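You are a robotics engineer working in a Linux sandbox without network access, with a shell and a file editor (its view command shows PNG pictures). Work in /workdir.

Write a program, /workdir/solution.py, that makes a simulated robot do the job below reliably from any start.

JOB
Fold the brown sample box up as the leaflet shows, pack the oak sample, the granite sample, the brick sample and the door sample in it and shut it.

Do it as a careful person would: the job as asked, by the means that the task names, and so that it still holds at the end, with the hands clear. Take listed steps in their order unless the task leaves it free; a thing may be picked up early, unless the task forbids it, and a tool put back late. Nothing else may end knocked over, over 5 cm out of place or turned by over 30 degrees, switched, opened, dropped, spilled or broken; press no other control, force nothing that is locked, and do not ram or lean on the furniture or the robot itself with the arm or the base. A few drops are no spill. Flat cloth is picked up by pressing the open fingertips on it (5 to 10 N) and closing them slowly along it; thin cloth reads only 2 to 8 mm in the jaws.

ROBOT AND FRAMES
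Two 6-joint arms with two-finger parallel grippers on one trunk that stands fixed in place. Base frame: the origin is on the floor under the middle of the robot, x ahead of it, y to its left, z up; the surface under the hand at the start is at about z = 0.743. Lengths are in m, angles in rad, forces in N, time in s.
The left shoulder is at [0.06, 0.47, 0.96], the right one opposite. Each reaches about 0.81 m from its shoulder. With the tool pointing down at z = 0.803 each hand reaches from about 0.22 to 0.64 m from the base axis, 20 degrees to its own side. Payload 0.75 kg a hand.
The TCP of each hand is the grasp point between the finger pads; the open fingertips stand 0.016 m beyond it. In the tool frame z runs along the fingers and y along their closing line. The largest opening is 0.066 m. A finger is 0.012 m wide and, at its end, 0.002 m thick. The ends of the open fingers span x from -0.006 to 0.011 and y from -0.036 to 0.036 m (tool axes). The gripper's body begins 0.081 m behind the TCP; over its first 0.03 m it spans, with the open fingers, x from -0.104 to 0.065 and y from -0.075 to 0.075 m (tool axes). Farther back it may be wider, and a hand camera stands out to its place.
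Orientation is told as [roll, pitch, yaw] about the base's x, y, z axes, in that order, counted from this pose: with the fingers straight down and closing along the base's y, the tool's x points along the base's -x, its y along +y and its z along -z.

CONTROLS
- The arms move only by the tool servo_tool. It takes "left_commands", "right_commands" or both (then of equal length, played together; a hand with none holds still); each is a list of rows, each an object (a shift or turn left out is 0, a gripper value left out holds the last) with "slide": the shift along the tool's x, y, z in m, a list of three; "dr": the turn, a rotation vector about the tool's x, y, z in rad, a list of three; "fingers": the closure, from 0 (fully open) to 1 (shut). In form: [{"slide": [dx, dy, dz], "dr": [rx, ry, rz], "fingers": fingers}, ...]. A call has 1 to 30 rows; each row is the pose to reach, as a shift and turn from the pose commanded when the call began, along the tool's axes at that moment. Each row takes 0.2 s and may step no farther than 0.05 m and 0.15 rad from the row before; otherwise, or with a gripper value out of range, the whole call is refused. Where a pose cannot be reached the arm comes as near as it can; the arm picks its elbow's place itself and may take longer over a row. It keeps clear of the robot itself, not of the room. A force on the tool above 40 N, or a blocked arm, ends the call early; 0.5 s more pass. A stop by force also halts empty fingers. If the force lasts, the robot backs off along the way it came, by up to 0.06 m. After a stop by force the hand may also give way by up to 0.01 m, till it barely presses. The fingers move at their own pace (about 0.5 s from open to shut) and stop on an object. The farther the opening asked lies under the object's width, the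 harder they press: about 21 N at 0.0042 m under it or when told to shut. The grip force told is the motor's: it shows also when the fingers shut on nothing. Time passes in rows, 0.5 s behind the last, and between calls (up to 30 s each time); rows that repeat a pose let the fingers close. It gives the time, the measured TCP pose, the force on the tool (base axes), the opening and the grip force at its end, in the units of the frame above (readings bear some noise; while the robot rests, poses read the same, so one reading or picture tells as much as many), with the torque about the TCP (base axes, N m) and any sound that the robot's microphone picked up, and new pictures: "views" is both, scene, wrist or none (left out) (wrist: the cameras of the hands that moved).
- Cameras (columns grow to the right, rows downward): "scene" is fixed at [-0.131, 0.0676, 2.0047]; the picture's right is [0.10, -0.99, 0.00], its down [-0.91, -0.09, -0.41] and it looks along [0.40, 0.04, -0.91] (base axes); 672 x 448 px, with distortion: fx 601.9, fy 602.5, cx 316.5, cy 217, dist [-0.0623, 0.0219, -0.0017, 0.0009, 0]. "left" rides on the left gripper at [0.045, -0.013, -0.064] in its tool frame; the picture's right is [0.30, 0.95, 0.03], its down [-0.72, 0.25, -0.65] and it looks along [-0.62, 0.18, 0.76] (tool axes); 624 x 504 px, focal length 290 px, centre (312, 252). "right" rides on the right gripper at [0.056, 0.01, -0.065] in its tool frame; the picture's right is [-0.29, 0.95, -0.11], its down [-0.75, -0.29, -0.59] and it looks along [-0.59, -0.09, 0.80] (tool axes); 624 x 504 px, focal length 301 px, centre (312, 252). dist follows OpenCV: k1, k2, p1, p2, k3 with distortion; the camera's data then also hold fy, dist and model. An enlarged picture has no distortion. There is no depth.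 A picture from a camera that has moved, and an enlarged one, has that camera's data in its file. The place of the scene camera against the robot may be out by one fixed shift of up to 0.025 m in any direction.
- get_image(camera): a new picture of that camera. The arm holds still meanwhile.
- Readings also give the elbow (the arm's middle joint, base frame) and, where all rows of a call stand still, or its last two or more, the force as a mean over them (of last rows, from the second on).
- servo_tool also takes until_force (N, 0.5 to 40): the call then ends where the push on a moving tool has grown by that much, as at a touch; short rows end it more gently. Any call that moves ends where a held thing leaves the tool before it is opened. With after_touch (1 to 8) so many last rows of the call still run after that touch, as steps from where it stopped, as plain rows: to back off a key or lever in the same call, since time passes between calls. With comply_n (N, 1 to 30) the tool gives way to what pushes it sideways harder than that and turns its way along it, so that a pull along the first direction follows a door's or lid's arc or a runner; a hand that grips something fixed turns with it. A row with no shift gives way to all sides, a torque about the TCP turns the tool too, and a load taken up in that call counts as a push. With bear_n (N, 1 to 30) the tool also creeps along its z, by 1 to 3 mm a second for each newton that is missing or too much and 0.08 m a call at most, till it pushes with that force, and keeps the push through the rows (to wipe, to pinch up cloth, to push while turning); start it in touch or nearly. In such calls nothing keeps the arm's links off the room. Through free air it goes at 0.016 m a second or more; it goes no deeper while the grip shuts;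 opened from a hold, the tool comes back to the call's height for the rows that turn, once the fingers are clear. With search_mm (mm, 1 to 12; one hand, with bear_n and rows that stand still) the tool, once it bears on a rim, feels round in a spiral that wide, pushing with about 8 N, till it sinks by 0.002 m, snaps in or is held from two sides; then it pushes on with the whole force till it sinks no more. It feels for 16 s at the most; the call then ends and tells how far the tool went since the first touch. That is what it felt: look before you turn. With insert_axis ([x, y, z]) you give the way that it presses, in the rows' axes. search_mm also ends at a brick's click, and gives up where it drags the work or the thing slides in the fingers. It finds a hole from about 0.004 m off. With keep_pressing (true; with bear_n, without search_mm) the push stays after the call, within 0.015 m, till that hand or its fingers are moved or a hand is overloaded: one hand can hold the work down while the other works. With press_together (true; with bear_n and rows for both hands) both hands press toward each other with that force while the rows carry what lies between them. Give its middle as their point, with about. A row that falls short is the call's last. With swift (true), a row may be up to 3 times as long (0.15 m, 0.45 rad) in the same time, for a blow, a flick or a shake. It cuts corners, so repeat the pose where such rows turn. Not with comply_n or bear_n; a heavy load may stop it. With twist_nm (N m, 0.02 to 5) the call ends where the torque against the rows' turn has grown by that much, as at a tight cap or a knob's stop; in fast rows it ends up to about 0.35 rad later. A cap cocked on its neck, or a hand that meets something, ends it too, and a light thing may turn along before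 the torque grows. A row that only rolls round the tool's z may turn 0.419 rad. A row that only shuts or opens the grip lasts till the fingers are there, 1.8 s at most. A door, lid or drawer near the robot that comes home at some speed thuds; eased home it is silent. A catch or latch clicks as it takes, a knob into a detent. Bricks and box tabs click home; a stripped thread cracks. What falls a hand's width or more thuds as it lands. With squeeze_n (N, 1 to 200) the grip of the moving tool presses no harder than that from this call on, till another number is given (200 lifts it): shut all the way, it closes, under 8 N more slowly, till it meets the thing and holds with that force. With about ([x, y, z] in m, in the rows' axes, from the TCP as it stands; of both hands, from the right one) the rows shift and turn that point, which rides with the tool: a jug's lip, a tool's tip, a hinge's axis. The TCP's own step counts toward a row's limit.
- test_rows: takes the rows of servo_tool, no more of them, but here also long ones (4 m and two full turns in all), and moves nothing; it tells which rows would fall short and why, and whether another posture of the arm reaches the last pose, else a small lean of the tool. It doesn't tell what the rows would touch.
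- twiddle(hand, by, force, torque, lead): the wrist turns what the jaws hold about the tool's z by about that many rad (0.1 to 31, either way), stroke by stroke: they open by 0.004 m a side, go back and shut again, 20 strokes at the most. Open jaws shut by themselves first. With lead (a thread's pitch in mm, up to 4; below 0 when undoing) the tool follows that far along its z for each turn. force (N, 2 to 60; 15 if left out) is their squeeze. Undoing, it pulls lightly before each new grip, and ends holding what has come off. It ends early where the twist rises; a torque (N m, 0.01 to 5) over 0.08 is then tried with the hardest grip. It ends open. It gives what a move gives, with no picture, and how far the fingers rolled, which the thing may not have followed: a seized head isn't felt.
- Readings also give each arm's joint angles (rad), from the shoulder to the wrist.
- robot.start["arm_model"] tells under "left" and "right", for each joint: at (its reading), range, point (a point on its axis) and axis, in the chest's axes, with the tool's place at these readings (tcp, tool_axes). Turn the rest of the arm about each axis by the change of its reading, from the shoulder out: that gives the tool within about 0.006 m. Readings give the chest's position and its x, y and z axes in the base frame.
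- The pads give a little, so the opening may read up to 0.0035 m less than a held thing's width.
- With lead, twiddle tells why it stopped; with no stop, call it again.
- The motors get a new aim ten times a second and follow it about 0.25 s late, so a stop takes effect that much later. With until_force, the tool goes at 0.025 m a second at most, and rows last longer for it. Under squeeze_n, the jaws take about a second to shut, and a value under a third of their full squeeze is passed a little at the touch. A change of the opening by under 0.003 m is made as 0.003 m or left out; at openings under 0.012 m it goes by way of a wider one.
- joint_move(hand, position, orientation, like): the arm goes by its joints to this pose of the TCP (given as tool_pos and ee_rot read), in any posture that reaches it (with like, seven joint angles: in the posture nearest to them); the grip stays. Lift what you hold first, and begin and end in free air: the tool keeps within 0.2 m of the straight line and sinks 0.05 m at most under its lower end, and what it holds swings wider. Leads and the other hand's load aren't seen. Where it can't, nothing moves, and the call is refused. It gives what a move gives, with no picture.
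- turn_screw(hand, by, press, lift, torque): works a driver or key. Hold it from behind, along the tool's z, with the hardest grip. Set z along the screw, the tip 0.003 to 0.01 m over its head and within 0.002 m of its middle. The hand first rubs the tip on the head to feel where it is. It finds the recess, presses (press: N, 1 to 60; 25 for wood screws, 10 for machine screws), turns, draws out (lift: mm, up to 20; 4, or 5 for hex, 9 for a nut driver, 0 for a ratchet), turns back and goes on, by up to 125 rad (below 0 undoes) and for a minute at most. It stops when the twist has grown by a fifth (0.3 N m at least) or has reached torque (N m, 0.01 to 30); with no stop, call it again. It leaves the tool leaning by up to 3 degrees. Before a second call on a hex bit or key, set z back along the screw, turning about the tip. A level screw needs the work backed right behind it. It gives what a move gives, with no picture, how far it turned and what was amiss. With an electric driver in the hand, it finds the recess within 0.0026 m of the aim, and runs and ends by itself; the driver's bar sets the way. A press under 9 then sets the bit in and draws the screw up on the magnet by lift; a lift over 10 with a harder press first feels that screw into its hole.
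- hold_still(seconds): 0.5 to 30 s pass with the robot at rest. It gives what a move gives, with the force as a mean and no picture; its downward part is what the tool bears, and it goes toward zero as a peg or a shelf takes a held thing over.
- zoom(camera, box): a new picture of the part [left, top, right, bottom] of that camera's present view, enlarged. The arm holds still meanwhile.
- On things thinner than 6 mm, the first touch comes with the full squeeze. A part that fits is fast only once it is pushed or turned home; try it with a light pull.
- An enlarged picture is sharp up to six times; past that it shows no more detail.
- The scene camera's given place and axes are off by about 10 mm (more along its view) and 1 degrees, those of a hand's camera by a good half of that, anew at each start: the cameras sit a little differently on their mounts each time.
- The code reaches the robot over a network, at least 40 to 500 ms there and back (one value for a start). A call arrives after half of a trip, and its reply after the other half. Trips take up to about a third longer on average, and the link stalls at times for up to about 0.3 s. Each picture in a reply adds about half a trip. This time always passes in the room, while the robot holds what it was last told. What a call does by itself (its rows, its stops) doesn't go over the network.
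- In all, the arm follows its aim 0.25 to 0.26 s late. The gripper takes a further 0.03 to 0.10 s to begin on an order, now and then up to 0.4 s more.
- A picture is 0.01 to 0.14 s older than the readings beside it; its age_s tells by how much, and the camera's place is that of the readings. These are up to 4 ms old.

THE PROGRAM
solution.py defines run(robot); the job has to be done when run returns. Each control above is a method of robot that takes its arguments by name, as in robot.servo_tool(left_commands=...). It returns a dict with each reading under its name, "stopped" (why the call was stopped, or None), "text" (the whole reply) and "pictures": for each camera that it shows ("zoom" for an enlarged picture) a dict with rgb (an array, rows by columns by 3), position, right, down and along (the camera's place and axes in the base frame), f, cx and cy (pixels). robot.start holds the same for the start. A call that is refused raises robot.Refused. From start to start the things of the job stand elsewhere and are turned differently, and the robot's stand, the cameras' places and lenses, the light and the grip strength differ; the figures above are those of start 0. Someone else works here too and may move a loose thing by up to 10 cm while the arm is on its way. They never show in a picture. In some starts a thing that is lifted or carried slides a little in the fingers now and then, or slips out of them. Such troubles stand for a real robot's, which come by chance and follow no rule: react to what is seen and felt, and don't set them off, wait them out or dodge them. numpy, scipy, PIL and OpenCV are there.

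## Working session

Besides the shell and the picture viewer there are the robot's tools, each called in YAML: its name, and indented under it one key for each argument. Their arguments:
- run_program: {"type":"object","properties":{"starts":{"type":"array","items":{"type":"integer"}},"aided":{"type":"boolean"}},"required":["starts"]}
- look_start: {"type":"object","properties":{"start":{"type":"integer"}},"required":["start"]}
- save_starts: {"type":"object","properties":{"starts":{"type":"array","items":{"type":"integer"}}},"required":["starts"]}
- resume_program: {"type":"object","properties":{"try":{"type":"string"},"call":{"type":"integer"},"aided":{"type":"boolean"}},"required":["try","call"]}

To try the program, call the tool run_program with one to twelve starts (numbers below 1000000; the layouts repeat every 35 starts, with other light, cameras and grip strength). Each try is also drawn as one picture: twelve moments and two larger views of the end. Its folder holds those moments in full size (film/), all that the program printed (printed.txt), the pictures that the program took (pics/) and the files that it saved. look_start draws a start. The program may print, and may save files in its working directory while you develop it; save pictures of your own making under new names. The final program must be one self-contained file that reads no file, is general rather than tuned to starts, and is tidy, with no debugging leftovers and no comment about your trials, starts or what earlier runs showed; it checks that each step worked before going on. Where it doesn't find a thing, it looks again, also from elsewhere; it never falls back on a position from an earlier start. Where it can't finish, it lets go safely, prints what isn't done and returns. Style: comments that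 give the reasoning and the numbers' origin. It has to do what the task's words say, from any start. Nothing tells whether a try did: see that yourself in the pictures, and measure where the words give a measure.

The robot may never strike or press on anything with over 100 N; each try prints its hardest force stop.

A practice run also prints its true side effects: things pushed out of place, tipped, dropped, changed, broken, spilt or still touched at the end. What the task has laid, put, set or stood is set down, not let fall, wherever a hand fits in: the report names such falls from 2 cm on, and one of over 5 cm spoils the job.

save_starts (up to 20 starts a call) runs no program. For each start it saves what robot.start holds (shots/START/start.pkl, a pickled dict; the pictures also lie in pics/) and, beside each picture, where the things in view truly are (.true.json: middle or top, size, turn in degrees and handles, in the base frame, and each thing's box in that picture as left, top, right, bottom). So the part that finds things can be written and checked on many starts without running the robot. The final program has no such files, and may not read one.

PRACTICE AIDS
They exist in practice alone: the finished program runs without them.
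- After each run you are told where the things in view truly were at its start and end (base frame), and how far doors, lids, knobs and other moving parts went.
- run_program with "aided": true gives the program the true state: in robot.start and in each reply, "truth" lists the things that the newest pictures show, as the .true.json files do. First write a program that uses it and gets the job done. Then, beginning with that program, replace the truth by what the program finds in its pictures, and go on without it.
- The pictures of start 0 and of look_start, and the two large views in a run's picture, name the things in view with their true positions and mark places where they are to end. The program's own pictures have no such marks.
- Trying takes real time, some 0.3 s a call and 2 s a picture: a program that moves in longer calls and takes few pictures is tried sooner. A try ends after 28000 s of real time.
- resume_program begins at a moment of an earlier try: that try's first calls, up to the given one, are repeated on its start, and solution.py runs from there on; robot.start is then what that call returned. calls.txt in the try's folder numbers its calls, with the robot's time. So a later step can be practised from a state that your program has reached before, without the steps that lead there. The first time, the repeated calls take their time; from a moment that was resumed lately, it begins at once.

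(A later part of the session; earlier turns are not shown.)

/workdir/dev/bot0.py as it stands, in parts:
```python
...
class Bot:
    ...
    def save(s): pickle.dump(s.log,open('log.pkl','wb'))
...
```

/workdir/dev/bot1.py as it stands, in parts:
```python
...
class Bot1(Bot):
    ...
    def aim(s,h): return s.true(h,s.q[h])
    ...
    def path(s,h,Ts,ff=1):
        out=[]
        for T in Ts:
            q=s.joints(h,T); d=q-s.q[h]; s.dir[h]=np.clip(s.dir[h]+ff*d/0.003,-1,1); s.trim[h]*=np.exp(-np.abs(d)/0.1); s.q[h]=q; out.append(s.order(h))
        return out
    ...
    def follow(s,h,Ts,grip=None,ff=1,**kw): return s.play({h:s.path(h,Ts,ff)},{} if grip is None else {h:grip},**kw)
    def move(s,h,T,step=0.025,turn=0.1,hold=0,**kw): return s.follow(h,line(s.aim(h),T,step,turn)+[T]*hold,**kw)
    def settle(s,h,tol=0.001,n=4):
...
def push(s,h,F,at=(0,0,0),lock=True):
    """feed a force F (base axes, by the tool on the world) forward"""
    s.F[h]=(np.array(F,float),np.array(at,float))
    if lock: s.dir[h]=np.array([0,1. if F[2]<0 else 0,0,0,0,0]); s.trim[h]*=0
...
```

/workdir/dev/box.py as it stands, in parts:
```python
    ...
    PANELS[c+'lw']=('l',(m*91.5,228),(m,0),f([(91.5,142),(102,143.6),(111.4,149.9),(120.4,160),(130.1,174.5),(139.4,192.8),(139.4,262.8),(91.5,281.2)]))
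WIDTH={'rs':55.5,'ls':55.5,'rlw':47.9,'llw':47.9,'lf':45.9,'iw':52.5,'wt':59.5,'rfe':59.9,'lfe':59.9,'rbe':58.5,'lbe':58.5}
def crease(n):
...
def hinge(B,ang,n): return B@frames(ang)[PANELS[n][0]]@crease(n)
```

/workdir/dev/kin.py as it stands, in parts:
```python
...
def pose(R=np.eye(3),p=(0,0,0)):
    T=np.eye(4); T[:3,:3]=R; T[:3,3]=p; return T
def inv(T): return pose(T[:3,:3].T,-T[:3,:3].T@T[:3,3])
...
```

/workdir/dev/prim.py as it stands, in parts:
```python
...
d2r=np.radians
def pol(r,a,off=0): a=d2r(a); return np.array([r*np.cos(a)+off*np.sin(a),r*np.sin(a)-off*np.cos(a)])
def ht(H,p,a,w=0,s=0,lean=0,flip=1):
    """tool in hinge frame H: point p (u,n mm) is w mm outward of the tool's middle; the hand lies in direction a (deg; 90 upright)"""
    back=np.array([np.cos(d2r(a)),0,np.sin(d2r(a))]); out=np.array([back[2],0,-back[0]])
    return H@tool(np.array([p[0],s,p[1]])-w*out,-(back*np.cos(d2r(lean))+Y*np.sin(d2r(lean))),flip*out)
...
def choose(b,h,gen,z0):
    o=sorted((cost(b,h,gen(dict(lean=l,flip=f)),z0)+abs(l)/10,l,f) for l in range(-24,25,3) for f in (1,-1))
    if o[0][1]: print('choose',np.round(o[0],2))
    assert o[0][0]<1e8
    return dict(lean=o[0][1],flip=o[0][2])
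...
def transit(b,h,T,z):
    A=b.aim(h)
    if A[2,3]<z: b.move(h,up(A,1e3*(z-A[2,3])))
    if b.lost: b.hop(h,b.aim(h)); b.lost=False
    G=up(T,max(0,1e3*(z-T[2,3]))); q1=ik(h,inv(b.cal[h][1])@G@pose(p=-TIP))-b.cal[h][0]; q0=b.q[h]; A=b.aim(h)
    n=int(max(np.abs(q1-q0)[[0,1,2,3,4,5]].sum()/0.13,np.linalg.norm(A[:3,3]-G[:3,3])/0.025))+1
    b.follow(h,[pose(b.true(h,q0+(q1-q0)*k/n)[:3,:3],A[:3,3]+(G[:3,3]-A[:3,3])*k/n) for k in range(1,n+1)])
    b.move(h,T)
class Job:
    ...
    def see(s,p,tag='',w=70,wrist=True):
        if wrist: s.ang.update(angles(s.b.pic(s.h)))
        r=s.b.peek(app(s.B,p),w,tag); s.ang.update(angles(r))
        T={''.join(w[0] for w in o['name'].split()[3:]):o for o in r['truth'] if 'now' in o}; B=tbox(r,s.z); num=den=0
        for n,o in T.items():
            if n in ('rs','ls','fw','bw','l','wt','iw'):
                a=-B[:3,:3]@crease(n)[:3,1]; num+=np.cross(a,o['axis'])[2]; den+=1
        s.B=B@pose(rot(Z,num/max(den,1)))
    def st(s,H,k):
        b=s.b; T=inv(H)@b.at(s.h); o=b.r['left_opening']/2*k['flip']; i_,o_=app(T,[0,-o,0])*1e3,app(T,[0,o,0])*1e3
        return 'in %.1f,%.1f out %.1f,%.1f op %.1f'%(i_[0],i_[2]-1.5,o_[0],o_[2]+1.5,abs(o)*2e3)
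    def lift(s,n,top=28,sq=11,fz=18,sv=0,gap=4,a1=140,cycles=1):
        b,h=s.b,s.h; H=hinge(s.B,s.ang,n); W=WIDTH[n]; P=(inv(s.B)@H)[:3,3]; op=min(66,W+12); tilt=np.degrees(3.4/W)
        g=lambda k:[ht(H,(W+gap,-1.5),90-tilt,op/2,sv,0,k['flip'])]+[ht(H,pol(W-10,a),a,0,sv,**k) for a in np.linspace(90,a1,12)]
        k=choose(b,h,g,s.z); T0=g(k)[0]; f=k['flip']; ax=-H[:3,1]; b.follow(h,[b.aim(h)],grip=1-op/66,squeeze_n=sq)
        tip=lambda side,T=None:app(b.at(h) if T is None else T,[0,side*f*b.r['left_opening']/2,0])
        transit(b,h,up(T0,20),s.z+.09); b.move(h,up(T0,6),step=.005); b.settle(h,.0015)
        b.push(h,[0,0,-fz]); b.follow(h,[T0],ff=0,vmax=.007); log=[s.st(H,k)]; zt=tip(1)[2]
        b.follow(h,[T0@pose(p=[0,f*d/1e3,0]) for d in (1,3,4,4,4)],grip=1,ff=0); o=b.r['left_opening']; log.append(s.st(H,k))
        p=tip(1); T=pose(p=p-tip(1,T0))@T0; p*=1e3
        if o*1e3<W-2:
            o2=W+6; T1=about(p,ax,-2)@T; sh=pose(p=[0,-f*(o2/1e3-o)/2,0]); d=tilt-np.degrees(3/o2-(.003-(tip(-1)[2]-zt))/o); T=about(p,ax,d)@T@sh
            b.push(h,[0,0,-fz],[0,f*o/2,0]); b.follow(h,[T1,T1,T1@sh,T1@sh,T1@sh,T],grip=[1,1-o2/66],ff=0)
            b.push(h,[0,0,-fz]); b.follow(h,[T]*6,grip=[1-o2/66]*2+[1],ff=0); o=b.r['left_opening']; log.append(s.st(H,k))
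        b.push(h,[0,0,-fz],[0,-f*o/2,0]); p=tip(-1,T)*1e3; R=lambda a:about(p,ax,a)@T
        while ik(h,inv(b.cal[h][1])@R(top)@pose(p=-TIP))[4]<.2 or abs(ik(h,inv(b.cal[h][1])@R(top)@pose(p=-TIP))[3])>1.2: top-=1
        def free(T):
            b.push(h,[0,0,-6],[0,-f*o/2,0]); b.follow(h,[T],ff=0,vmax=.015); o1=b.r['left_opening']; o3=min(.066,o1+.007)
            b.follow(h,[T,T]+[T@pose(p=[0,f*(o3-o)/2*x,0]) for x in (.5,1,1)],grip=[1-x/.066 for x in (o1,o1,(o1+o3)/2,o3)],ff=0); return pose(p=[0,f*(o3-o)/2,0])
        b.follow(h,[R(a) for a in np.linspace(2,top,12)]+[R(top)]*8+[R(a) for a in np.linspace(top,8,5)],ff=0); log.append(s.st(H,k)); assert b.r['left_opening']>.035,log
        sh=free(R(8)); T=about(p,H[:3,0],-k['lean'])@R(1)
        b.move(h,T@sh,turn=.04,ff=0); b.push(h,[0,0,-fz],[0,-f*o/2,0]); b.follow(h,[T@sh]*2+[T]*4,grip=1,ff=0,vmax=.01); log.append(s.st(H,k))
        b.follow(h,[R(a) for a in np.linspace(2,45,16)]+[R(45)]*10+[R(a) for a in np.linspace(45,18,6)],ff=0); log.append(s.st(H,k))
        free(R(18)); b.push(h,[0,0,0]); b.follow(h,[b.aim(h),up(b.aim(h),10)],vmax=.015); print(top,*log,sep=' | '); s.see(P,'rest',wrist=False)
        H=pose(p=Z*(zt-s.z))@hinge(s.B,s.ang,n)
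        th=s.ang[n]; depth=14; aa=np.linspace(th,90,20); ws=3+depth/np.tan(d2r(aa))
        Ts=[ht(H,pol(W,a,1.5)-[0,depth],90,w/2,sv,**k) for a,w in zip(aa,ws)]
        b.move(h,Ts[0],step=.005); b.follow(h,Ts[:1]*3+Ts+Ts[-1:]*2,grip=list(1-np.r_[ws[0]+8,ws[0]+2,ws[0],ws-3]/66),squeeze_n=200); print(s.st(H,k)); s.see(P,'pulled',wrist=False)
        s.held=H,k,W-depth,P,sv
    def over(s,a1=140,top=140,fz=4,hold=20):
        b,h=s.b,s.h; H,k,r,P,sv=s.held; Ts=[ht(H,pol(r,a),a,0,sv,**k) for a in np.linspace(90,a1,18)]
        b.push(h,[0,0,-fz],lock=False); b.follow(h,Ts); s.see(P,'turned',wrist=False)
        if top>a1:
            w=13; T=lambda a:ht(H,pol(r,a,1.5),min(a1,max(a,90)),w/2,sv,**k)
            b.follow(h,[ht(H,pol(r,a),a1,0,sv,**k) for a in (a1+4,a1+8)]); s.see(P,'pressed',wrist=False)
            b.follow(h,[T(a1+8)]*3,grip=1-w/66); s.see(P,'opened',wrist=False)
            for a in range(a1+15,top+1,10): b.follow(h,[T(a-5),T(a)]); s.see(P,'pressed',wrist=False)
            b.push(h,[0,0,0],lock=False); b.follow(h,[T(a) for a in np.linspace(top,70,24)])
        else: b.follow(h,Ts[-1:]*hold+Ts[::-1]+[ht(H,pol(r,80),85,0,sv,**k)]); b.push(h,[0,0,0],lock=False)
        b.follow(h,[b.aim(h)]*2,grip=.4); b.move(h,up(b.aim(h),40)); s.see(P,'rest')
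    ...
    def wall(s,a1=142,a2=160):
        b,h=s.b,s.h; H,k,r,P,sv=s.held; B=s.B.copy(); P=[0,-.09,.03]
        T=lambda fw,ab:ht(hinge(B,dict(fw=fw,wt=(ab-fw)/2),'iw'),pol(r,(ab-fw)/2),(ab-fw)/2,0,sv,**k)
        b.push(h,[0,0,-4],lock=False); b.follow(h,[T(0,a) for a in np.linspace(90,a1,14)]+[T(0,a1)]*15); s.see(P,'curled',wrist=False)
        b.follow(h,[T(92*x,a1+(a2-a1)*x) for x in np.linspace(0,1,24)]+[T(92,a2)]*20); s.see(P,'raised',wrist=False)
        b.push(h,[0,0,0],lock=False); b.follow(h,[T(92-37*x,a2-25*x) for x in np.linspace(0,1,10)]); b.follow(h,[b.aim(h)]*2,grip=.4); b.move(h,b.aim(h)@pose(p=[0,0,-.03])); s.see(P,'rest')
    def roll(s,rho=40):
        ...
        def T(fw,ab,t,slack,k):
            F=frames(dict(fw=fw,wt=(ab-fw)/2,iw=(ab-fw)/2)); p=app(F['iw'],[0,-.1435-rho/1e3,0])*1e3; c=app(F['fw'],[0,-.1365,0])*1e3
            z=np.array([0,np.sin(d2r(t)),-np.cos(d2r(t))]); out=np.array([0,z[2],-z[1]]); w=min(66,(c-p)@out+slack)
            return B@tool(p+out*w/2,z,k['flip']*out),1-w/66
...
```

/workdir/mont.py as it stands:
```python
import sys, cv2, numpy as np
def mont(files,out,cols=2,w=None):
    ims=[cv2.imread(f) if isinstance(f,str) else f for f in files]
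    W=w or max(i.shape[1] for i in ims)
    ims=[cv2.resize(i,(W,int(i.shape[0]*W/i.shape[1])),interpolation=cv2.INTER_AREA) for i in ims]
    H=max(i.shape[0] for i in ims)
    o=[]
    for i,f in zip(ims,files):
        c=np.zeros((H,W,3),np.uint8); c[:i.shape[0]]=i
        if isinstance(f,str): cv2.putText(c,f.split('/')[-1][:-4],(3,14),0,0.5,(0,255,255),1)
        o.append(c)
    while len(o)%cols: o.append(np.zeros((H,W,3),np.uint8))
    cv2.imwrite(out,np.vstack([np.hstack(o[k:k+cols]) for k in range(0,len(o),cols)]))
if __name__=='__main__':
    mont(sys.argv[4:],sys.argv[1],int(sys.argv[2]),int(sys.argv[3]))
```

View /workdir/tmp/a.png

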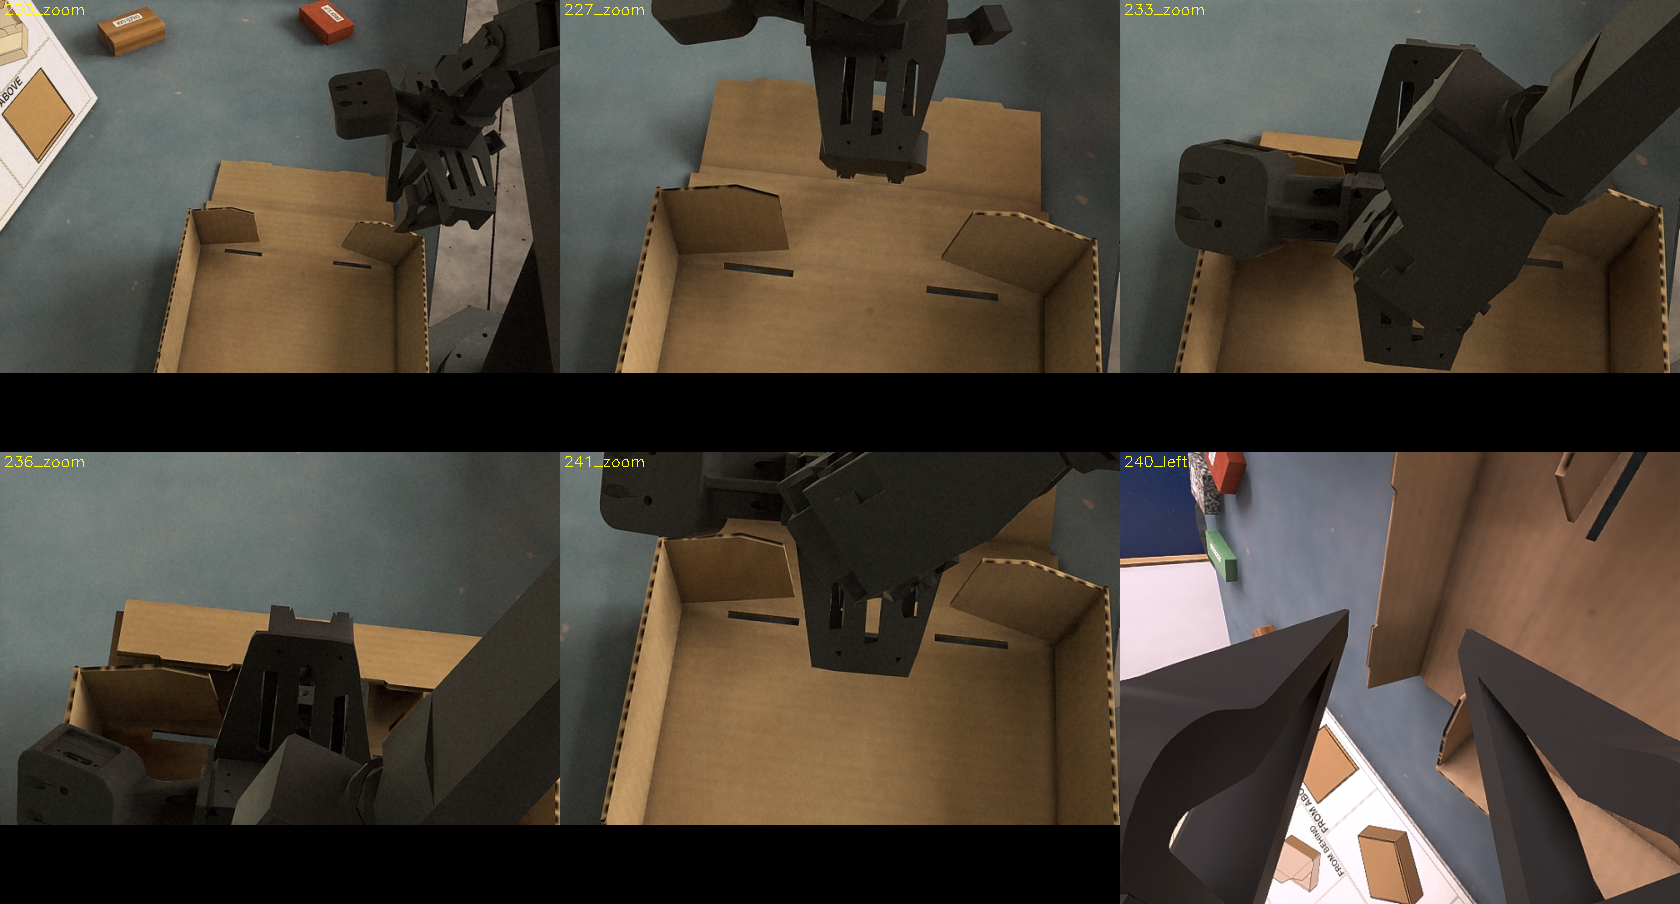

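```bash
cd /workdir && python3 - <<'E'
s=open('dev/prim.py').read()
s=s.replace("a1=140,cycles=1):","a1=140,pull=True):").replace("        H=pose(p=Z*(zt-s.z))@hinge(s.B,s.ang,n)\n","        if not pull: return\n        H=pose(p=Z*(zt-s.z))@hinge(s.B,s.ang,n)\n")
s=s.replace("th=s.ang[n]; depth=14;","th=s.ang[n]+(s.ang.get('iw',0)*.88 if n=='wt' else 0); depth=14;")
a=s.index("            b.follow(h,[ht(H,pol(r,a),a1,0,sv,**k) for a in (a1+4"); b=s.index("        else: b.follow(h,Ts[-1:]*hold")
s=s[:a]+"""            b.follow(h,[ht(H,pol(r,a),a1,0,sv,**k) for a in (a1+4,a1+8)])
            b.follow(h,[T(a1+8)]*3+[T(a) for a in np.linspace(a1+10,top,6)]+[T(top)]*hold,grip=1-w/66); s.see(P,'pressed',wrist=False)
            b.push(h,[0,0,0],lock=False); b.follow(h,[T(a) for a in np.linspace(top,100,16)])
"""+s[b:]
s+='''    def grab(s,n,depth=14,sv=0):
        b,h=s.b,s.h; H=hinge(s.B,s.ang,n); th=s.ang[n]; r=WIDTH[n]-depth
        g=lambda k:[ht(H,pol(r+30,th),th,0,sv,**k),ht(H,pol(r,th),th,0,sv,**k)]
        k=choose(b,h,g,s.z); A,B=g(k); b.follow(h,[b.aim(h)],grip=.5); transit(b,h,A,s.z+.11); b.move(h,B,step=.008); b.follow(h,[B]*3,grip=1,squeeze_n=200)
        s.held=H,k,r,(inv(s.B)@H)[:3,3],sv
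'''
s=s.replace("""        b.push(h,[0,0,-4],lock=False); b.follow(h,[T(0,a) for a in np.linspace(90,a1,14)]+[T(0,a1)]*15); s.see(P,'curled',wrist=False)
        b.follow(h,[T(92*x,a1+(a2-a1)*x) for x in np.linspace(0,1,24)]+[T(92,a2)]*20); s.see(P,'raised',wrist=False)""",
"""        T=lambda fw,ab:ht(hinge(B,dict(fw=fw,wt=ab-fw-10),'iw'),pol(r,10),10,0,sv,**k); f0=s.ang['fw']; a0=f0+s.ang['wt']+s.ang['iw']
        b.push(h,[0,0,-2],lock=False); b.follow(h,[T(f0,a) for a in np.linspace(a0,a1,8)]); s.see(P,'curled',wrist=False)
        for j in range(3): b.follow(h,[T(f0+(92-f0)*x,a1+(a2-a1)*x) for x in np.linspace(j/3,(j+1)/3,8)]); s.see(P,'raised',wrist=False)
        b.follow(h,[T(92,a2)]*20); s.see(P,'raised',wrist=False)""")
open('dev/prim.py','w').write(s)
s=open('dev/box.py').read().replace("'wt':59.5,","'wt':59.5,'fw':56.5,");open('dev/box.py','w').write(s)
E
cat > solution.py <<'E'
import sys; sys.path.insert(0,'/workdir/dev')
from prim import *
def run(robot):
    j=Job(robot); b,h=j.b,j.h
    try:
        j.lift('wt'); j.over(top=168); j.lift('fw',pull=False); j.grab('iw'); j.wall(150,168)
    finally: j.b.save()
E
```

```text
(no output)
```

resume_program:
  try: "023_start11"
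  call: 163
  aided: true

```text
start 11: the program crashed; ended at 380 s after 49 calls; force stops 0; side effects: sample box front is still touched; sample box roll is still touched; picture: runs/025_start11/film.png
truly, at the start (base frame, m): brown sample box middle [0.407, 0.134, 0.733], turned 0.0 degrees; oak sample middle [0.626, -0.083, 0.742], turned 39.0 degrees; brown sample box inside top [0.407, 0.135, 0.734], turned 0.0 degrees; granite sample middle [0.425, -0.229, 0.742], turned -29.0 degrees; brick sample middle [0.386, -0.139, 0.741], turned -52.0 degrees; door sample middle [0.524, -0.229, 0.74], turned -112.0 degrees; brown sample box back wall middle [0.406, 0.243, 0.733], turned to -0.0 degrees (shut 90.0, open 0.0); brown sample box left side middle [0.282, 0.133, 0.733], turned to 0.0 degrees (shut 90.0, open 0.0); brown sample box left back ear middle [0.282, 0.241, 0.733], turned to 0.0 degrees (shut 90.0, open 0.0); brown sample box front wall middle [0.407, 0.024, 0.733], turned to -0.0 degrees (shut 90.0, open 0.0); brown sample box right side middle [0.531, 0.134, 0.733], turned to 0.0 degrees (shut 90.0, open 0.0); brown sample box right back ear middle [0.53, 0.241, 0.733], turned to 0.0 degrees (shut 90.0, open 0.0); brown sample box wall top middle [0.407, -0.007, 0.733], turned to -0.0 degrees (shut 90.0, open 0.0); brown sample box left front ear middle [0.283, 0.026, 0.733], turned to -0.0 degrees (shut 90.0, open 0.0); brown sample box lid middle [0.406, 0.347, 0.733], turned to 0.0 degrees (shut 90.0, open 0.0); brown sample box right front ear middle [0.531, 0.026, 0.733], turned to -0.0 degrees (shut 90.0, open 0.0)
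truly, at the end (base frame, m): brown sample box middle [0.394, 0.361, 0.733], turned -2.0 degrees; oak sample middle [0.626, -0.083, 0.742], turned 39.0 degrees; brown sample box inside top [0.394, 0.362, 0.734], turned -2.0 degrees; granite sample middle [0.425, -0.229, 0.742], turned -29.0 degrees; brick sample middle [0.386, -0.139, 0.741], turned -52.0 degrees; door sample middle [0.524, -0.229, 0.74], turned -112.0 degrees; brown sample box wall top middle [0.39, 0.221, 0.733], turned to 3.2 degrees (shut 90.0, open 0.0); brown sample box inner wall middle [0.39, 0.209, 0.759], turned to 70.2 degrees (shut 90.0, open 0.0); brown sample box front wall middle [0.391, 0.251, 0.733], turned to -0.1 degrees (shut 90.0, open 0.0); brown sample box right front ear middle [0.464, 0.278, 0.765], turned to 85.9 degrees (shut 90.0, open 0.0); brown sample box left front ear middle [0.315, 0.283, 0.768], turned to 86.6 degrees (shut 90.0, open 0.0); brown sample box right side middle [0.496, 0.358, 0.76], turned to 79.8 degrees (shut 90.0, open 0.0); brown sample box left side middle [0.289, 0.363, 0.759], turned to 72.8 degrees (shut 90.0, open 0.0); brown sample box back wall middle [0.397, 0.47, 0.733], turned to -0.0 degrees (shut 90.0, open 0.0); brown sample box right back ear middle [0.499, 0.465, 0.76], turned to -1.2 degrees (shut 90.0, open 0.0); brown sample box left back ear middle [0.288, 0.471, 0.758], turned to -8.2 degrees (shut 90.0, open 0.0)
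truly, parts that move: brown sample box back wall turns from 90 (shut) to 0 (open) degrees: -0 at the start, -0 to 0.2 on the way, -0 at the end; brown sample box left side turns from 90 (shut) to 0 (open) degrees: 0 at the start, 0 to 72.8 on the way, 72.8 at the end; brown sample box left back ear turns from 90 (shut) to 0 (open) degrees: 0 at the start, -8.2 to 0 on the way, -8.2 at the end; brown sample box front wall turns from 90 (shut) to 0 (open) degrees: -0 at the start, -1.9 to 6.5 on the way, -0.1 at the end; brown sample box right side turns from 90 (shut) to 0 (open) degrees: 0 at the start, 0 to 79.8 on the way, 79.8 at the end; brown sample box right back ear turns from 90 (shut) to 0 (open) degrees: 0 at the start, -1.2 to 0 on the way, -1.2 at the end; brown sample box wall top turns from 90 (shut) to 0 (open) degrees: -0 at the start, -0.1 to 16.8 on the way, 3.2 at the end; brown sample box left front ear turns from 90 (shut) to 0 (open) degrees: -0 at the start, -0 to 87.3 on the way, 86.6 at the end
2 279.7 start [0.396, 0.312, 0.733] 0.0 0 {'lfe': 87.3, 'ls': 72.8, 'rfe': 86.4, 'lbe': -8.2, 'rs': 79.8} ([0.0, 0.0, -3.0], 0.0328, 0.1)
28 | in -3.2,0.8 out 61.7,-0.0 op 65.0 | in 10.7,-0.3 out 61.4,-0.1 op 50.8 | in -2.0,-0.0 out 61.7,0.0 op 63.8 | in 0.7,0.4 out 61.0,9.9 op 60.6 | in 2.3,-0.5 out 59.7,1.3 op 57.4 | in 4.2,0.5 out 56.1,19.8 op 54.5
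25 328.9 rest [0.396, 0.316, 0.733] -1.0 0 {'iw': 18.0, 'wt': 2.5, 'rfe': 86.3, 'lfe': 87.0, 'rs': 79.8, 'ls': 72.8, 'lbe': -8.2} ([3.3, -2.6, -2.1], 0.0571, 0.1)
in -0.6,43.6 out 3.2,46.7 op 3.8
28 336.4 pulled [0.395, 0.328, 0.733] 0.0 0 {'iw': 55.9, 'wt': 16.8, 'fw': 6.5, 'rfe': 86.1, 'lfe': 86.7, 'rs': 79.8, 'ls': 72.8, 'lbe': -8.2} ([4.6, -4.3, -0.4], 0.0038, 11.1)
30 340.8 turned [0.394, 0.332, 0.733] -1.0 0 {'iw': 125.9, 'wt': 12.9, 'rfe': 86.1, 'lfe': 86.7, 'rs': 79.8, 'ls': 72.8, 'lbe': -8.2} ([-1.4, 0.0, 7.7], 0.0026, 6.5)
33 348.4 pressed [0.395, 0.333, 0.733] -1.0 0 {'iw': 152.9, 'wt': 11.0, 'rfe': 86.1, 'lfe': 86.7, 'rs': 79.8, 'ls': 72.8, 'lbe': -8.2} ([-6.0, 1.3, 15.6], 0.0116, 0.1)
38 354.7 rest [0.396, 0.341, 0.733] -1.0 0 {'iw': 82.2, 'wt': 5.4, 'rfe': 86.1, 'lfe': 86.7, 'rs': 79.8, 'ls': 72.8, 'lbe': -8.2} ([0.1, -0.5, -3.1], 0.0397, 0.1)
Traceback (most recent call last):
  File "solution.py", line 6, in run
    j.lift('wt'); j.over(top=168); j.lift('fw',pull=False); j.grab('iw'); j.wall(150,168)
                                   ~~~~~~^^^^^^^^^^^^^^^^^
  File "/workdir/dev/prim.py", line 67, in lift
    b.follow(h,[R(a) for a in np.linspace(2,top,12)]+[R(top)]*8+[R(a) for a in np.linspace(top,8,5)],ff=0); log.append(s.st(H,k)); assert b.r['left_opening']>.035,log
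                                                                                                                                          ^^^^^^^^^^^^^^^^^^^^^^^^
AssertionError: ['in -3.8,3.7 out 61.1,3.1 op 65.0', 'in 15.3,2.7 out 60.0,3.4 op 44.7', 'in 41.0,-0.0 out 41.0,3.0 op 0.0', 'in 35.9,0.4 out 35.9,3.4 op 0.0']
```

```bash
cd /workdir && cat >> dev/prim.py <<'E'
    def rear(s,t0,t1,fz=14,sq=8):
        b,h=s.b,s.h; H=hinge(s.B,s.ang,'fw'); th=s.ang['fw']; P=[0,-.09,.02]
        a=(66+4-1.5-62*np.cos(d2r(th-t0)))/np.cos(d2r(t0)); a_true=a-4
        T=lambda t,w,k,z=0:ht(H,(-a,1.5+z),90+t,-w/2,0,**k)
        k=choose(b,h,lambda k:[T(t,60,k) for t in np.linspace(t0,t1,8)],s.z); f=k['flip']
        b.follow(h,[b.aim(h)],grip=0,squeeze_n=sq); out=pose(p=H[:3,0]*.018)
        transit(b,h,out@T(t0,66,k,30),s.z+.11); b.move(h,out@T(t0,66,k,4),step=.008); b.settle(h,.0015); b.move(h,T(t0,66,k,4),step=.004)
        b.push(h,[0,0,-fz],[0,-f*.033,0]); b.follow(h,[T(t0,66,k)],ff=0,vmax=.007); log=[s.st(H,k)]
        ts=np.linspace(t0,t1,20); ths=np.minimum(91,ts+np.degrees(np.arcsin(np.clip(np.sin(d2r(th-t0))+a_true/62*(np.sin(d2r(ts))-np.sin(d2r(t0))),0,1))))
        ws=a_true*np.cos(d2r(ts))+62*np.cos(d2r(ths-ts))+1.5; n=min(20,(ths<91).sum()+1); ts,ws=ts[:n],ws[:n]; print(np.round(ths[n-1]),ts[-1],ws[-1])
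        Ts=[T(t,w-2,k) for t,w in zip(ts,ws)]; g=list(1-(ws-5)/66)
        b.follow(h,Ts[:1]*4,grip=g[0],ff=0); log.append(s.st(H,k))
        b.follow(h,Ts+Ts[-1:]*10,grip=g,ff=0); log.append(s.st(H,k)); s.see(P,'held',wrist=False)
        b.push(h,[0,0,-6],[0,-f*.033,0]); b.follow(h,Ts[:n//2:-1],ff=0,vmax=.015); t=ts[n//2]; b.follow(h,[T(t,66,k)]*2,grip=0,ff=0)
        b.push(h,[0,0,0]); b.follow(h,[T(t,66,k),T(t,66,k,5)],vmax=.015); b.move(h,pose(p=H[:3,0]*.005)@T(t,66,k,5)@pose(p=[0,0,-.09])); print(*log,sep=' | '); s.see(P,'rest')
E
cat > solution.py <<'E'
import sys; sys.path.insert(0,'/workdir/dev')
from prim import *
def run(robot):
    j=Job(robot); b,h=j.b,j.h
    try:
        j.rear(0,42); j.rear(-10,42); j.rear(-5,42); j.roll()
    finally: j.b.save()
E
grep -n "354\.[0-9]" runs/025_start11/calls.txt
```

```text
199:199 354.7 s servo_tool
200:200 354.8 s get_image
```

resume_program:
  try: "025_start11"
  call: 201
  aided: true

```text
start 11: the program ran to its end; ended at 472 s after 84 calls; force stops 4, the hardest at 48 N; side effects: none; picture: runs/026_start11/film.png
truly, at the start (base frame, m): brown sample box middle [0.407, 0.134, 0.733], turned 0.0 degrees; oak sample middle [0.626, -0.083, 0.742], turned 39.0 degrees; brown sample box inside top [0.407, 0.135, 0.734], turned 0.0 degrees; granite sample middle [0.425, -0.229, 0.742], turned -29.0 degrees; brick sample middle [0.386, -0.139, 0.741], turned -52.0 degrees; door sample middle [0.524, -0.229, 0.74], turned -112.0 degrees; brown sample box back wall middle [0.406, 0.243, 0.733], turned to -0.0 degrees (shut 90.0, open 0.0); brown sample box left side middle [0.282, 0.133, 0.733], turned to 0.0 degrees (shut 90.0, open 0.0); brown sample box left back ear middle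 [0.282, 0.241, 0.733], turned to 0.0 degrees (shut 90.0, open 0.0); brown sample box front wall middle [0.407, 0.024, 0.733], turned to -0.0 degrees (shut 90.0, open 0.0); brown sample box right side middle [0.531, 0.134, 0.733], turned to 0.0 degrees (shut 90.0, open 0.0); brown sample box right back ear middle [0.53, 0.241, 0.733], turned to 0.0 degrees (shut 90.0, open 0.0); brown sample box wall top middle [0.407, -0.007, 0.733], turned to -0.0 degrees (shut 90.0, open 0.0); brown sample box left front ear middle [0.283, 0.026, 0.733], turned to -0.0 degrees (shut 90.0, open 0.0); brown sample box lid middle [0.406, 0.347, 0.733], turned to 0.0 degrees (shut 90.0, open 0.0); brown sample box right front ear middle [0.531, 0.026, 0.733], turned to -0.0 degrees (shut 90.0, open 0.0)
truly, at the end (base frame, m): brown sample box middle [0.398, 0.431, 0.733], turned -1.0 degrees; oak sample middle [0.626, -0.083, 0.742], turned 39.0 degrees; brown sample box inside top [0.398, 0.433, 0.734], turned -1.0 degrees; granite sample middle [0.425, -0.229, 0.742], turned -29.0 degrees; brick sample middle [0.386, -0.139, 0.741], turned -52.0 degrees; door sample middle [0.524, -0.229, 0.74], turned -112.0 degrees; brown sample box inner wall middle [0.396, 0.295, 0.78], turned to 74.3 degrees (shut 90.0, open 0.0); brown sample box wall top middle [0.396, 0.295, 0.752], turned to 4.5 degrees (shut 90.0, open 0.0); brown sample box front wall middle [0.397, 0.324, 0.742], turned to 19.2 degrees (shut 90.0, open 0.0); brown sample box left front ear middle [0.32, 0.352, 0.768], turned to 86.5 degrees (shut 90.0, open 0.0); brown sample box right front ear middle [0.47, 0.35, 0.765], turned to 85.9 degrees (shut 90.0, open 0.0); brown sample box left side middle [0.293, 0.432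, 0.759], turned to 72.8 degrees (shut 90.0, open 0.0); brown sample box right side middle [0.499, 0.43, 0.76], turned to 79.8 degrees (shut 90.0, open 0.0); brown sample box back wall middle [0.399, 0.541, 0.733], turned to 0.0 degrees (shut 90.0, open 0.0); brown sample box right back ear middle [0.501, 0.538, 0.76], turned to -1.1 degrees (shut 90.0, open 0.0); brown sample box left back ear middle [0.29, 0.54, 0.758], turned to -8.2 degrees (shut 90.0, open 0.0)
truly, parts that move: brown sample box back wall turns from 90 (shut) to 0 (open) degrees: -0 at the start, -0.6 to 0.1 on the way, 0 at the end; brown sample box left side turns from 90 (shut) to 0 (open) degrees: 0 at the start, 0 to 72.8 on the way, 72.8 at the end; brown sample box left back ear turns from 90 (shut) to 0 (open) degrees: 0 at the start, -8.2 to 0 on the way, -8.2 at the end; brown sample box front wall turns from 90 (shut) to 0 (open) degrees: -0 at the start, -1.1 to 51.6 on the way, 19.2 at the end; brown sample box right side turns from 90 (shut) to 0 (open) degrees: 0 at the start, 0 to 79.8 on the way, 79.8 at the end; brown sample box right back ear turns from 90 (shut) to 0 (open) degrees: 0 at the start, -1.2 to 0 on the way, -1.1 at the end; brown sample box wall top turns from 90 (shut) to 0 (open) degrees: -0 at the start, -0.1 to 16.8 on the way, 4.5 at the end; brown sample box left front ear turns from 90 (shut) to 0 (open) degrees: -0 at the start, -0 to 87.3 on the way, 86.5 at the end
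passed its limit at 48 N (the readings are from after the stop); the commanded pose is now the measured one []
settle 3 [-1.  -0.7  5.2]
STOP 396.1 stopped in row 4 (left hand): the force on the tool passed its limit at 44 N (the readings are from after the stop); the commanded pose is now the measured one []
67.0 42.0 62.432831094049426
33 405.6 held [0.396, 0.357, 0.733] -1.0 0 {'iw': 106.5, 'wt': 7.5, 'rfe': 86.0, 'lfe': 86.7, 'rs': 79.8, 'ls': 72.8, 'lbe': -8.2} ([-1.0, -3.3, 16.0], 0.0554, 0.0)
in 11.4,6.3 out 73.1,0.7 op 62.3 | in 11.3,6.1 out 73.0,0.6 op 62.3 | in -2.2,2.0 out 39.2,41.8 op 55.4
39 411.7 rest [0.395, 0.36, 0.733] 0.0 0 {'iw': 88.3, 'rfe': 86.0, 'lfe': 86.7, 'fw': 7.0, 'wt': 6.1, 'rs': 79.8, 'ls': 72.8, 'lbe': -8.2} ([-0.6, 0.0, -2.9], 0.0658, 0.1)
57.0 42.0 64.33244911033754
51 433.3 held [0.395, 0.361, 0.733] 0.0 0 {'fw': 51.6, 'wt': 6.1, 'iw': 88.3, 'rfe': 86.0, 'lfe': 86.7, 'rs': 79.8, 'ls': 72.8, 'lbe': -8.2} ([-4.3, -1.0, 25.3], 0.06, 0.0)
in -4.5,2.5 out 60.3,0.5 op 65.0 | in -1.6,2.3 out 60.0,0.5 op 61.8 | in -2.5,1.6 out 42.7,44.1 op 60.0
57 439.5 rest [0.395, 0.363, 0.733] 0.0 0 {'iw': 88.3, 'wt': 6.1, 'rfe': 86.0, 'fw': 25.0, 'lfe': 86.7, 'rs': 79.8, 'ls': 72.8, 'lbe': -8.2} ([-0.3, 0.7, -3.6], 0.0658, 0.1)
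[]
66 455.5 roll [0.395, 0.381, 0.733] 0.0 0 {'iw': 112.1, 'wt': 7.4, 'fw': 23.1, 'rfe': 86.0, 'lfe': 86.7, 'rs': 79.8, 'ls': 72.8, 'lbe': -8.2} ([3.8, -5.0, -1.7], 0.0481, 0.3)
[]
69 459.0 roll [0.396, 0.418, 0.733] 0.0 0 {'iw': 89.2, 'wt': 6.1, 'fw': 22.9, 'rfe': 86.0, 'lfe': 86.7, 'rs': 79.8, 'ls': 72.8, 'lbe': -8.2} ([4.0, -4.1, -1.5], 0.0449, 0.0)
[]
72 462.4 roll [0.396, 0.427, 0.733] 0.0 0 {'iw': 88.7, 'wt': 6.1, 'fw': 18.8, 'rfe': 86.0, 'lfe': 86.6, 'rs': 79.8, 'ls': 72.8, 'lbe': -8.2} ([3.2, -2.5, -2.5], 0.0331, 0.0)
[]
75 465.8 roll [0.397, 0.423, 0.733] 0.0 0 {'iw': 81.2, 'wt': 4.6, 'fw': 14.3, 'rfe': 85.9, 'lfe': 86.6, 'rs': 79.8, 'ls': 72.8, 'lbe': -8.2} ([3.9, -2.2, -2.1], 0.0122, 0.4)
[]
78 468.6 pinched [0.398, 0.428, 0.733] -1.0 0 {'iw': 74.4, 'wt': 4.5, 'fw': 11.8, 'rfe': 85.9, 'lfe': 86.5, 'rs': 79.8, 'ls': 72.8, 'lbe': -8.2} ([1.5, -0.8, -0.4], 0.0023, 8.3)
81 470.4 open [0.398, 0.432, 0.733] -1.0 0 {'iw': 74.4, 'wt': 4.5, 'fw': 13.9, 'rfe': 85.9, 'lfe': 86.5, 'rs': 79.8, 'ls': 72.8, 'lbe': -8.2} ([2.6, -1.7, -2.5], 0.0264, 0.6)
84 472.0 rest [0.398, 0.431, 0.733] -1.0 0 {'iw': 74.3, 'wt': 4.5, 'fw': 19.2, 'lfe': 86.5, 'rfe': 85.9, 'ls': 72.8, 'rs': 79.8, 'lbe': -8.2} ([-0.2, 0.7, -2.9], 0.0264, 0.0)
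```

```bash
cd /workdir && head -c 1800 runs/026_start11/printed.txt; python3 mont.py tmp/a.png 4 420 $(ls runs/026_start11/pics/*_zoom.png | tail -14 | head -8)
```

```text
2 355.0 start [0.396, 0.341, 0.733] -1.0 0 {'iw': 82.2, 'wt': 5.4, 'rfe': 86.1, 'lfe': 86.7, 'rs': 79.8, 'ls': 72.8, 'lbe': -8.2} ([0.0, -0.2, -2.7], 0.0397, 0.1)
44.0 42.0 65.33529062803223
13 374.2 held [0.396, 0.346, 0.733] -1.0 0 {'fw': 16.4, 'iw': 103.8, 'wt': 7.2, 'rfe': 86.0, 'lfe': 86.7, 'rs': 79.8, 'ls': 72.8, 'lbe': -8.2} ([-4.3, 2.1, 25.6], 0.0586, 0.0)
in -6.8,0.4 out 59.0,3.4 op 65.8 | in -6.9,0.4 out 58.1,3.4 op 65.0 | in -5.4,1.6 out 38.8,43.0 op 58.6
19 380.4 rest [0.396, 0.347, 0.733] -1.0 0 {'iw': 88.5, 'rfe': 86.0, 'lfe': 86.7, 'fw': 9.5, 'wt': 6.1, 'rs': 79.8, 'ls': 72.8, 'lbe': -8.2} ([0.4, -0.5, -3.2], 0.0658, 0.0)
STOP 392.4 stopped in row 2 (left hand): the force on the tool passed its limit at 48 N (the readings are from after the stop); the commanded pose is now the measured one []
STOP 393.5 stopped in row 2 (left hand): the force on the tool passed its limit at 48 N (the readings are from after the stop); the commanded pose is now the measured one []
STOP 394.7 stopped in row 3 (left hand): the force on the tool passed its limit at 48 N (the readings are from after the stop); the commanded pose is now the measured one []
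settle 3 [-1.  -0.7  5.2]
STOP 396.1 stopped in row 4 (left hand): the force on the tool passed its limit at 44 N (the readings are from after the stop); the commanded pose is now the measured one []
67.0 42.0 62.432831094049426
33 405.6 held [0.396, 0.357, 0.733] -1.0 0 {'iw': 106.5, 'wt': 7.5, 'rfe': 86.0, 'lfe': 86.7, 'rs': 79.8, 'ls': 72.8, 'lbe': -8.2} ([-1.0, -3.3, 16.0], 0.0554, 0.0)
in 11.4,6.3 out 73.1,0.7 op 62.3 | in 11.3,6.1 out 73.0,0.6 op 62.3 | in -2.2,2.0 out 39.2,41.8 op 55.4
39 411.7 rest [0.395, 0.36, 0.733] 0.0 0 {'iw': 88.3, 'rfe': 86.0, 'lfe': 86.7, 'fw': 7.0, 'wt': 6.1, 'rs': 79.8, 'ls': 72.8, 'lbe': -8
```

View /workdir/tmp/a.png

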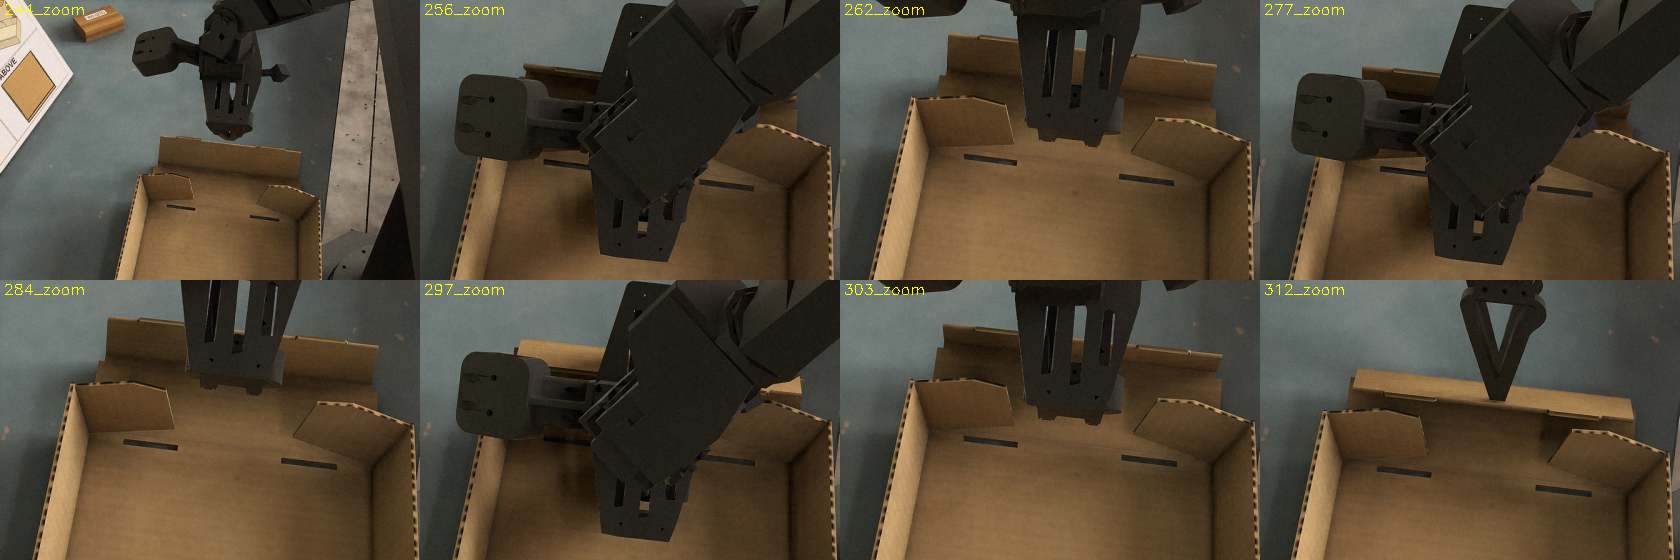

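```bash
cd /workdir && sed -i 's/g=list(1-(ws-5)\/66)/g=list(1-(ws-7)\/66)/' dev/prim.py && sed -i 's/j.rear(0,42); j.rear(-10,42); j.rear(-5,42); j.roll()/j.rear(-12,42); j.rear(-5,42); j.roll()/' solution.py; grep -n " 439\.[0-9]" runs/026_start11/calls.txt
```

```text
256:256 439.5 s servo_tool
257:257 439.6 s get_image
258:258 439.8 s zoom
```

resume_program:
  try: "026_start11"
  call: 258
  aided: true

```text
start 11: the program ran to its end; ended at 531 s after 68 calls; force stops 4, the hardest at 48 N; side effects: none; picture: runs/027_start11/film.png
truly, at the start (base frame, m): brown sample box middle [0.407, 0.134, 0.733], turned 0.0 degrees; oak sample middle [0.626, -0.083, 0.742], turned 39.0 degrees; brown sample box inside top [0.407, 0.135, 0.734], turned 0.0 degrees; granite sample middle [0.425, -0.229, 0.742], turned -29.0 degrees; brick sample middle [0.386, -0.139, 0.741], turned -52.0 degrees; door sample middle [0.524, -0.229, 0.74], turned -112.0 degrees; brown sample box back wall middle [0.406, 0.243, 0.733], turned to -0.0 degrees (shut 90.0, open 0.0); brown sample box left side middle [0.282, 0.133, 0.733], turned to 0.0 degrees (shut 90.0, open 0.0); brown sample box left back ear middle [0.282, 0.241, 0.733], turned to 0.0 degrees (shut 90.0, open 0.0); brown sample box front wall middle [0.407, 0.024, 0.733], turned to -0.0 degrees (shut 90.0, open 0.0); brown sample box right side middle [0.531, 0.134, 0.733], turned to 0.0 degrees (shut 90.0, open 0.0); brown sample box right back ear middle [0.53, 0.241, 0.733], turned to 0.0 degrees (shut 90.0, open 0.0); brown sample box wall top middle [0.407, -0.007, 0.733], turned to -0.0 degrees (shut 90.0, open 0.0); brown sample box left front ear middle [0.283, 0.026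, 0.733], turned to -0.0 degrees (shut 90.0, open 0.0); brown sample box lid middle [0.406, 0.347, 0.733], turned to 0.0 degrees (shut 90.0, open 0.0); brown sample box right front ear middle [0.531, 0.026, 0.733], turned to -0.0 degrees (shut 90.0, open 0.0)
truly, at the end (base frame, m): brown sample box middle [0.399, 0.455, 0.733], turned 0.0 degrees; oak sample middle [0.626, -0.083, 0.742], turned 39.0 degrees; brown sample box inside top [0.399, 0.457, 0.734], turned 0.0 degrees; granite sample middle [0.425, -0.229, 0.742], turned -29.0 degrees; brick sample middle [0.386, -0.139, 0.741], turned -52.0 degrees; door sample middle [0.524, -0.229, 0.74], turned -112.0 degrees; brown sample box inner wall middle [0.399, 0.326, 0.789], turned to 70.7 degrees (shut 90.0, open 0.0); brown sample box wall top middle [0.399, 0.322, 0.76], turned to 5.3 degrees (shut 90.0, open 0.0); brown sample box front wall middle [0.399, 0.349, 0.746], turned to 28.1 degrees (shut 90.0, open 0.0); brown sample box right front ear middle [0.472, 0.375, 0.765], turned to 85.7 degrees (shut 90.0, open 0.0); brown sample box left front ear middle [0.323, 0.375, 0.768], turned to 86.4 degrees (shut 90.0, open 0.0); brown sample box right side middle [0.501, 0.455, 0.76], turned to 79.7 degrees (shut 90.0, open 0.0); brown sample box left side middle [0.295, 0.455, 0.759], turned to 72.8 degrees (shut 90.0, open 0.0); brown sample box back wall middle [0.399, 0.564, 0.733], turned to 0.0 degrees (shut 90.0, open 0.0); brown sample box right back ear middle [0.501, 0.563, 0.76], turned to -1.1 degrees (shut 90.0, open 0.0); brown sample box left back ear middle [0.29, 0.562, 0.758], turned to -8.2 degrees (shut 90.0, open 0.0)
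truly, parts that move: brown sample box back wall turns from 90 (shut) to 0 (open) degrees: -0 at the start, -0.6 to -0 on the way, 0 at the end; brown sample box left side turns from 90 (shut) to 0 (open) degrees: 0 at the start, 0 to 72.8 on the way, 72.8 at the end; brown sample box left back ear turns from 90 (shut) to 0 (open) degrees: 0 at the start, -8.2 to 0 on the way, -8.2 at the end; brown sample box front wall turns from 90 (shut) to 0 (open) degrees: -0 at the start, -0 to 67.3 on the way, 28.1 at the end; brown sample box right side turns from 90 (shut) to 0 (open) degrees: 0 at the start, 0 to 79.8 on the way, 79.7 at the end; brown sample box right back ear turns from 90 (shut) to 0 (open) degrees: 0 at the start, -1.2 to 0 on the way, -1.1 at the end; brown sample box wall top turns from 90 (shut) to 0 (open) degrees: -0 at the start, -0 to 7.9 on the way, 5.3 at the end; brown sample box left front ear turns from 90 (shut) to 0 (open) degrees: -0 at the start, -0 to 86.7 on the way, 86.4 at the end
NO STATE
2 439.8 start [0.395, 0.363, 0.733] 0.0 0 {'iw': 88.3, 'wt': 6.1, 'rfe': 86.0, 'fw': 25.0, 'lfe': 86.7, 'rs': 79.8, 'ls': 72.8, 'lbe': -8.2} ([0.3, -0.7, -2.7], 0.0658, 0.1)
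settle 3 [ 8.4 -1.9  6.9]
91.0 39.1578947368421 51.75356526668604
16 464.7 held [0.396, 0.381, 0.733] -1.0 0 {'fw': 64.6, 'wt': 6.1, 'iw': 88.3, 'rfe': 85.9, 'lfe': 86.6, 'rs': 79.7, 'ls': 72.8, 'lbe': -8.2} ([-2.0, -0.4, 10.6], 0.0502, 5.5)
in -4.4,9.9 out 60.3,0.8 op 65.8 | in 1.0,8.9 out 60.3,1.1 op 60.3 | in -17.1,3.5 out 22.6,37.2 op 50.2
22 471.1 rest [0.396, 0.381, 0.733] -1.0 0 {'iw': 88.3, 'wt': 6.1, 'fw': 33.0, 'rfe': 85.9, 'lfe': 86.6, 'rs': 79.7, 'ls': 72.8, 'lbe': -8.2} ([-0.5, -0.1, -3.2], 0.0661, 0.0)
settle 3 [4.3 1.6 6. ]
91.0 39.526315789473685 52.242274763606744
36 494.0 held [0.398, 0.4, 0.733] -1.0 0 {'fw': 67.3, 'wt': 6.1, 'iw': 88.2, 'rfe': 85.8, 'lfe': 86.4, 'rs': 79.7, 'ls': 72.8, 'lbe': -8.2} ([-3.2, -0.6, 16.4], 0.0478, 9.2)
in -18.7,3.8 out 46.8,1.2 op 65.8 | in -13.7,3.1 out 45.8,1.3 op 59.7 | in -18.2,4.7 out 19.2,37.5 op 47.8
42 500.1 rest [0.397, 0.399, 0.733] -1.0 0 {'iw': 88.2, 'wt': 6.1, 'fw': 36.0, 'rfe': 85.8, 'lfe': 86.4, 'rs': 79.7, 'ls': 72.8, 'lbe': -8.2} ([0.0, -0.4, -2.9], 0.0661, 0.0)
[]
50 514.5 roll [0.398, 0.416, 0.733] -1.0 0 {'iw': 102.7, 'wt': 6.5, 'fw': 35.8, 'rfe': 85.8, 'lfe': 86.4, 'rs': 79.7, 'ls': 72.8, 'lbe': -8.2} ([3.9, -3.7, -1.7], 0.051, 0.1)
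[]
53 518.0 roll [0.4, 0.44, 0.733] 0.0 0 {'iw': 91.1, 'wt': 6.2, 'fw': 33.6, 'rfe': 85.8, 'lfe': 86.4, 'rs': 79.7, 'ls': 72.8, 'lbe': -8.2} ([3.2, -3.7, -1.1], 0.0449, 0.2)
[]
56 521.5 roll [0.4, 0.452, 0.733] 0.0 0 {'iw': 96.8, 'wt': 6.4, 'fw': 20.7, 'rfe': 85.8, 'lfe': 86.4, 'rs': 79.7, 'ls': 72.8, 'lbe': -8.2} ([4.8, -2.0, -2.0], 0.0331, 0.4)
[]
59 524.9 roll [0.4, 0.455, 0.733] 0.0 0 {'iw': 76.9, 'wt': 4.1, 'fw': 24.5, 'rfe': 85.8, 'lfe': 86.4, 'rs': 79.7, 'ls': 72.8, 'lbe': -8.2} ([4.2, -1.2, -3.2], 0.0125, 0.3)
[]
62 527.0 pinched [0.399, 0.455, 0.733] 0.0 0 {'iw': 68.8, 'wt': 7.9, 'fw': 23.7, 'rfe': 85.7, 'lfe': 86.4, 'rs': 79.7, 'ls': 72.8, 'lbe': -8.2} ([5.0, -1.4, 0.3], 0.0061, 9.2)
65 528.9 open [0.399, 0.456, 0.733] 0.0 0 {'wt': 5.8, 'iw': 70.7, 'fw': 27.7, 'rfe': 85.7, 'lfe': 86.4, 'rs': 79.7, 'ls': 72.8, 'lbe': -8.2} ([1.4, -0.7, -2.4], 0.0261, 0.0)
68 530.5 rest [0.399, 0.455, 0.733] 0.0 0 {'iw': 70.7, 'wt': 5.3, 'fw': 28.1, 'rfe': 85.7, 'lfe': 86.4, 'rs': 79.7, 'ls': 72.8, 'lbe': -8.2} ([0.0, 0.1, -3.8], 0.0261, 0.0)
```

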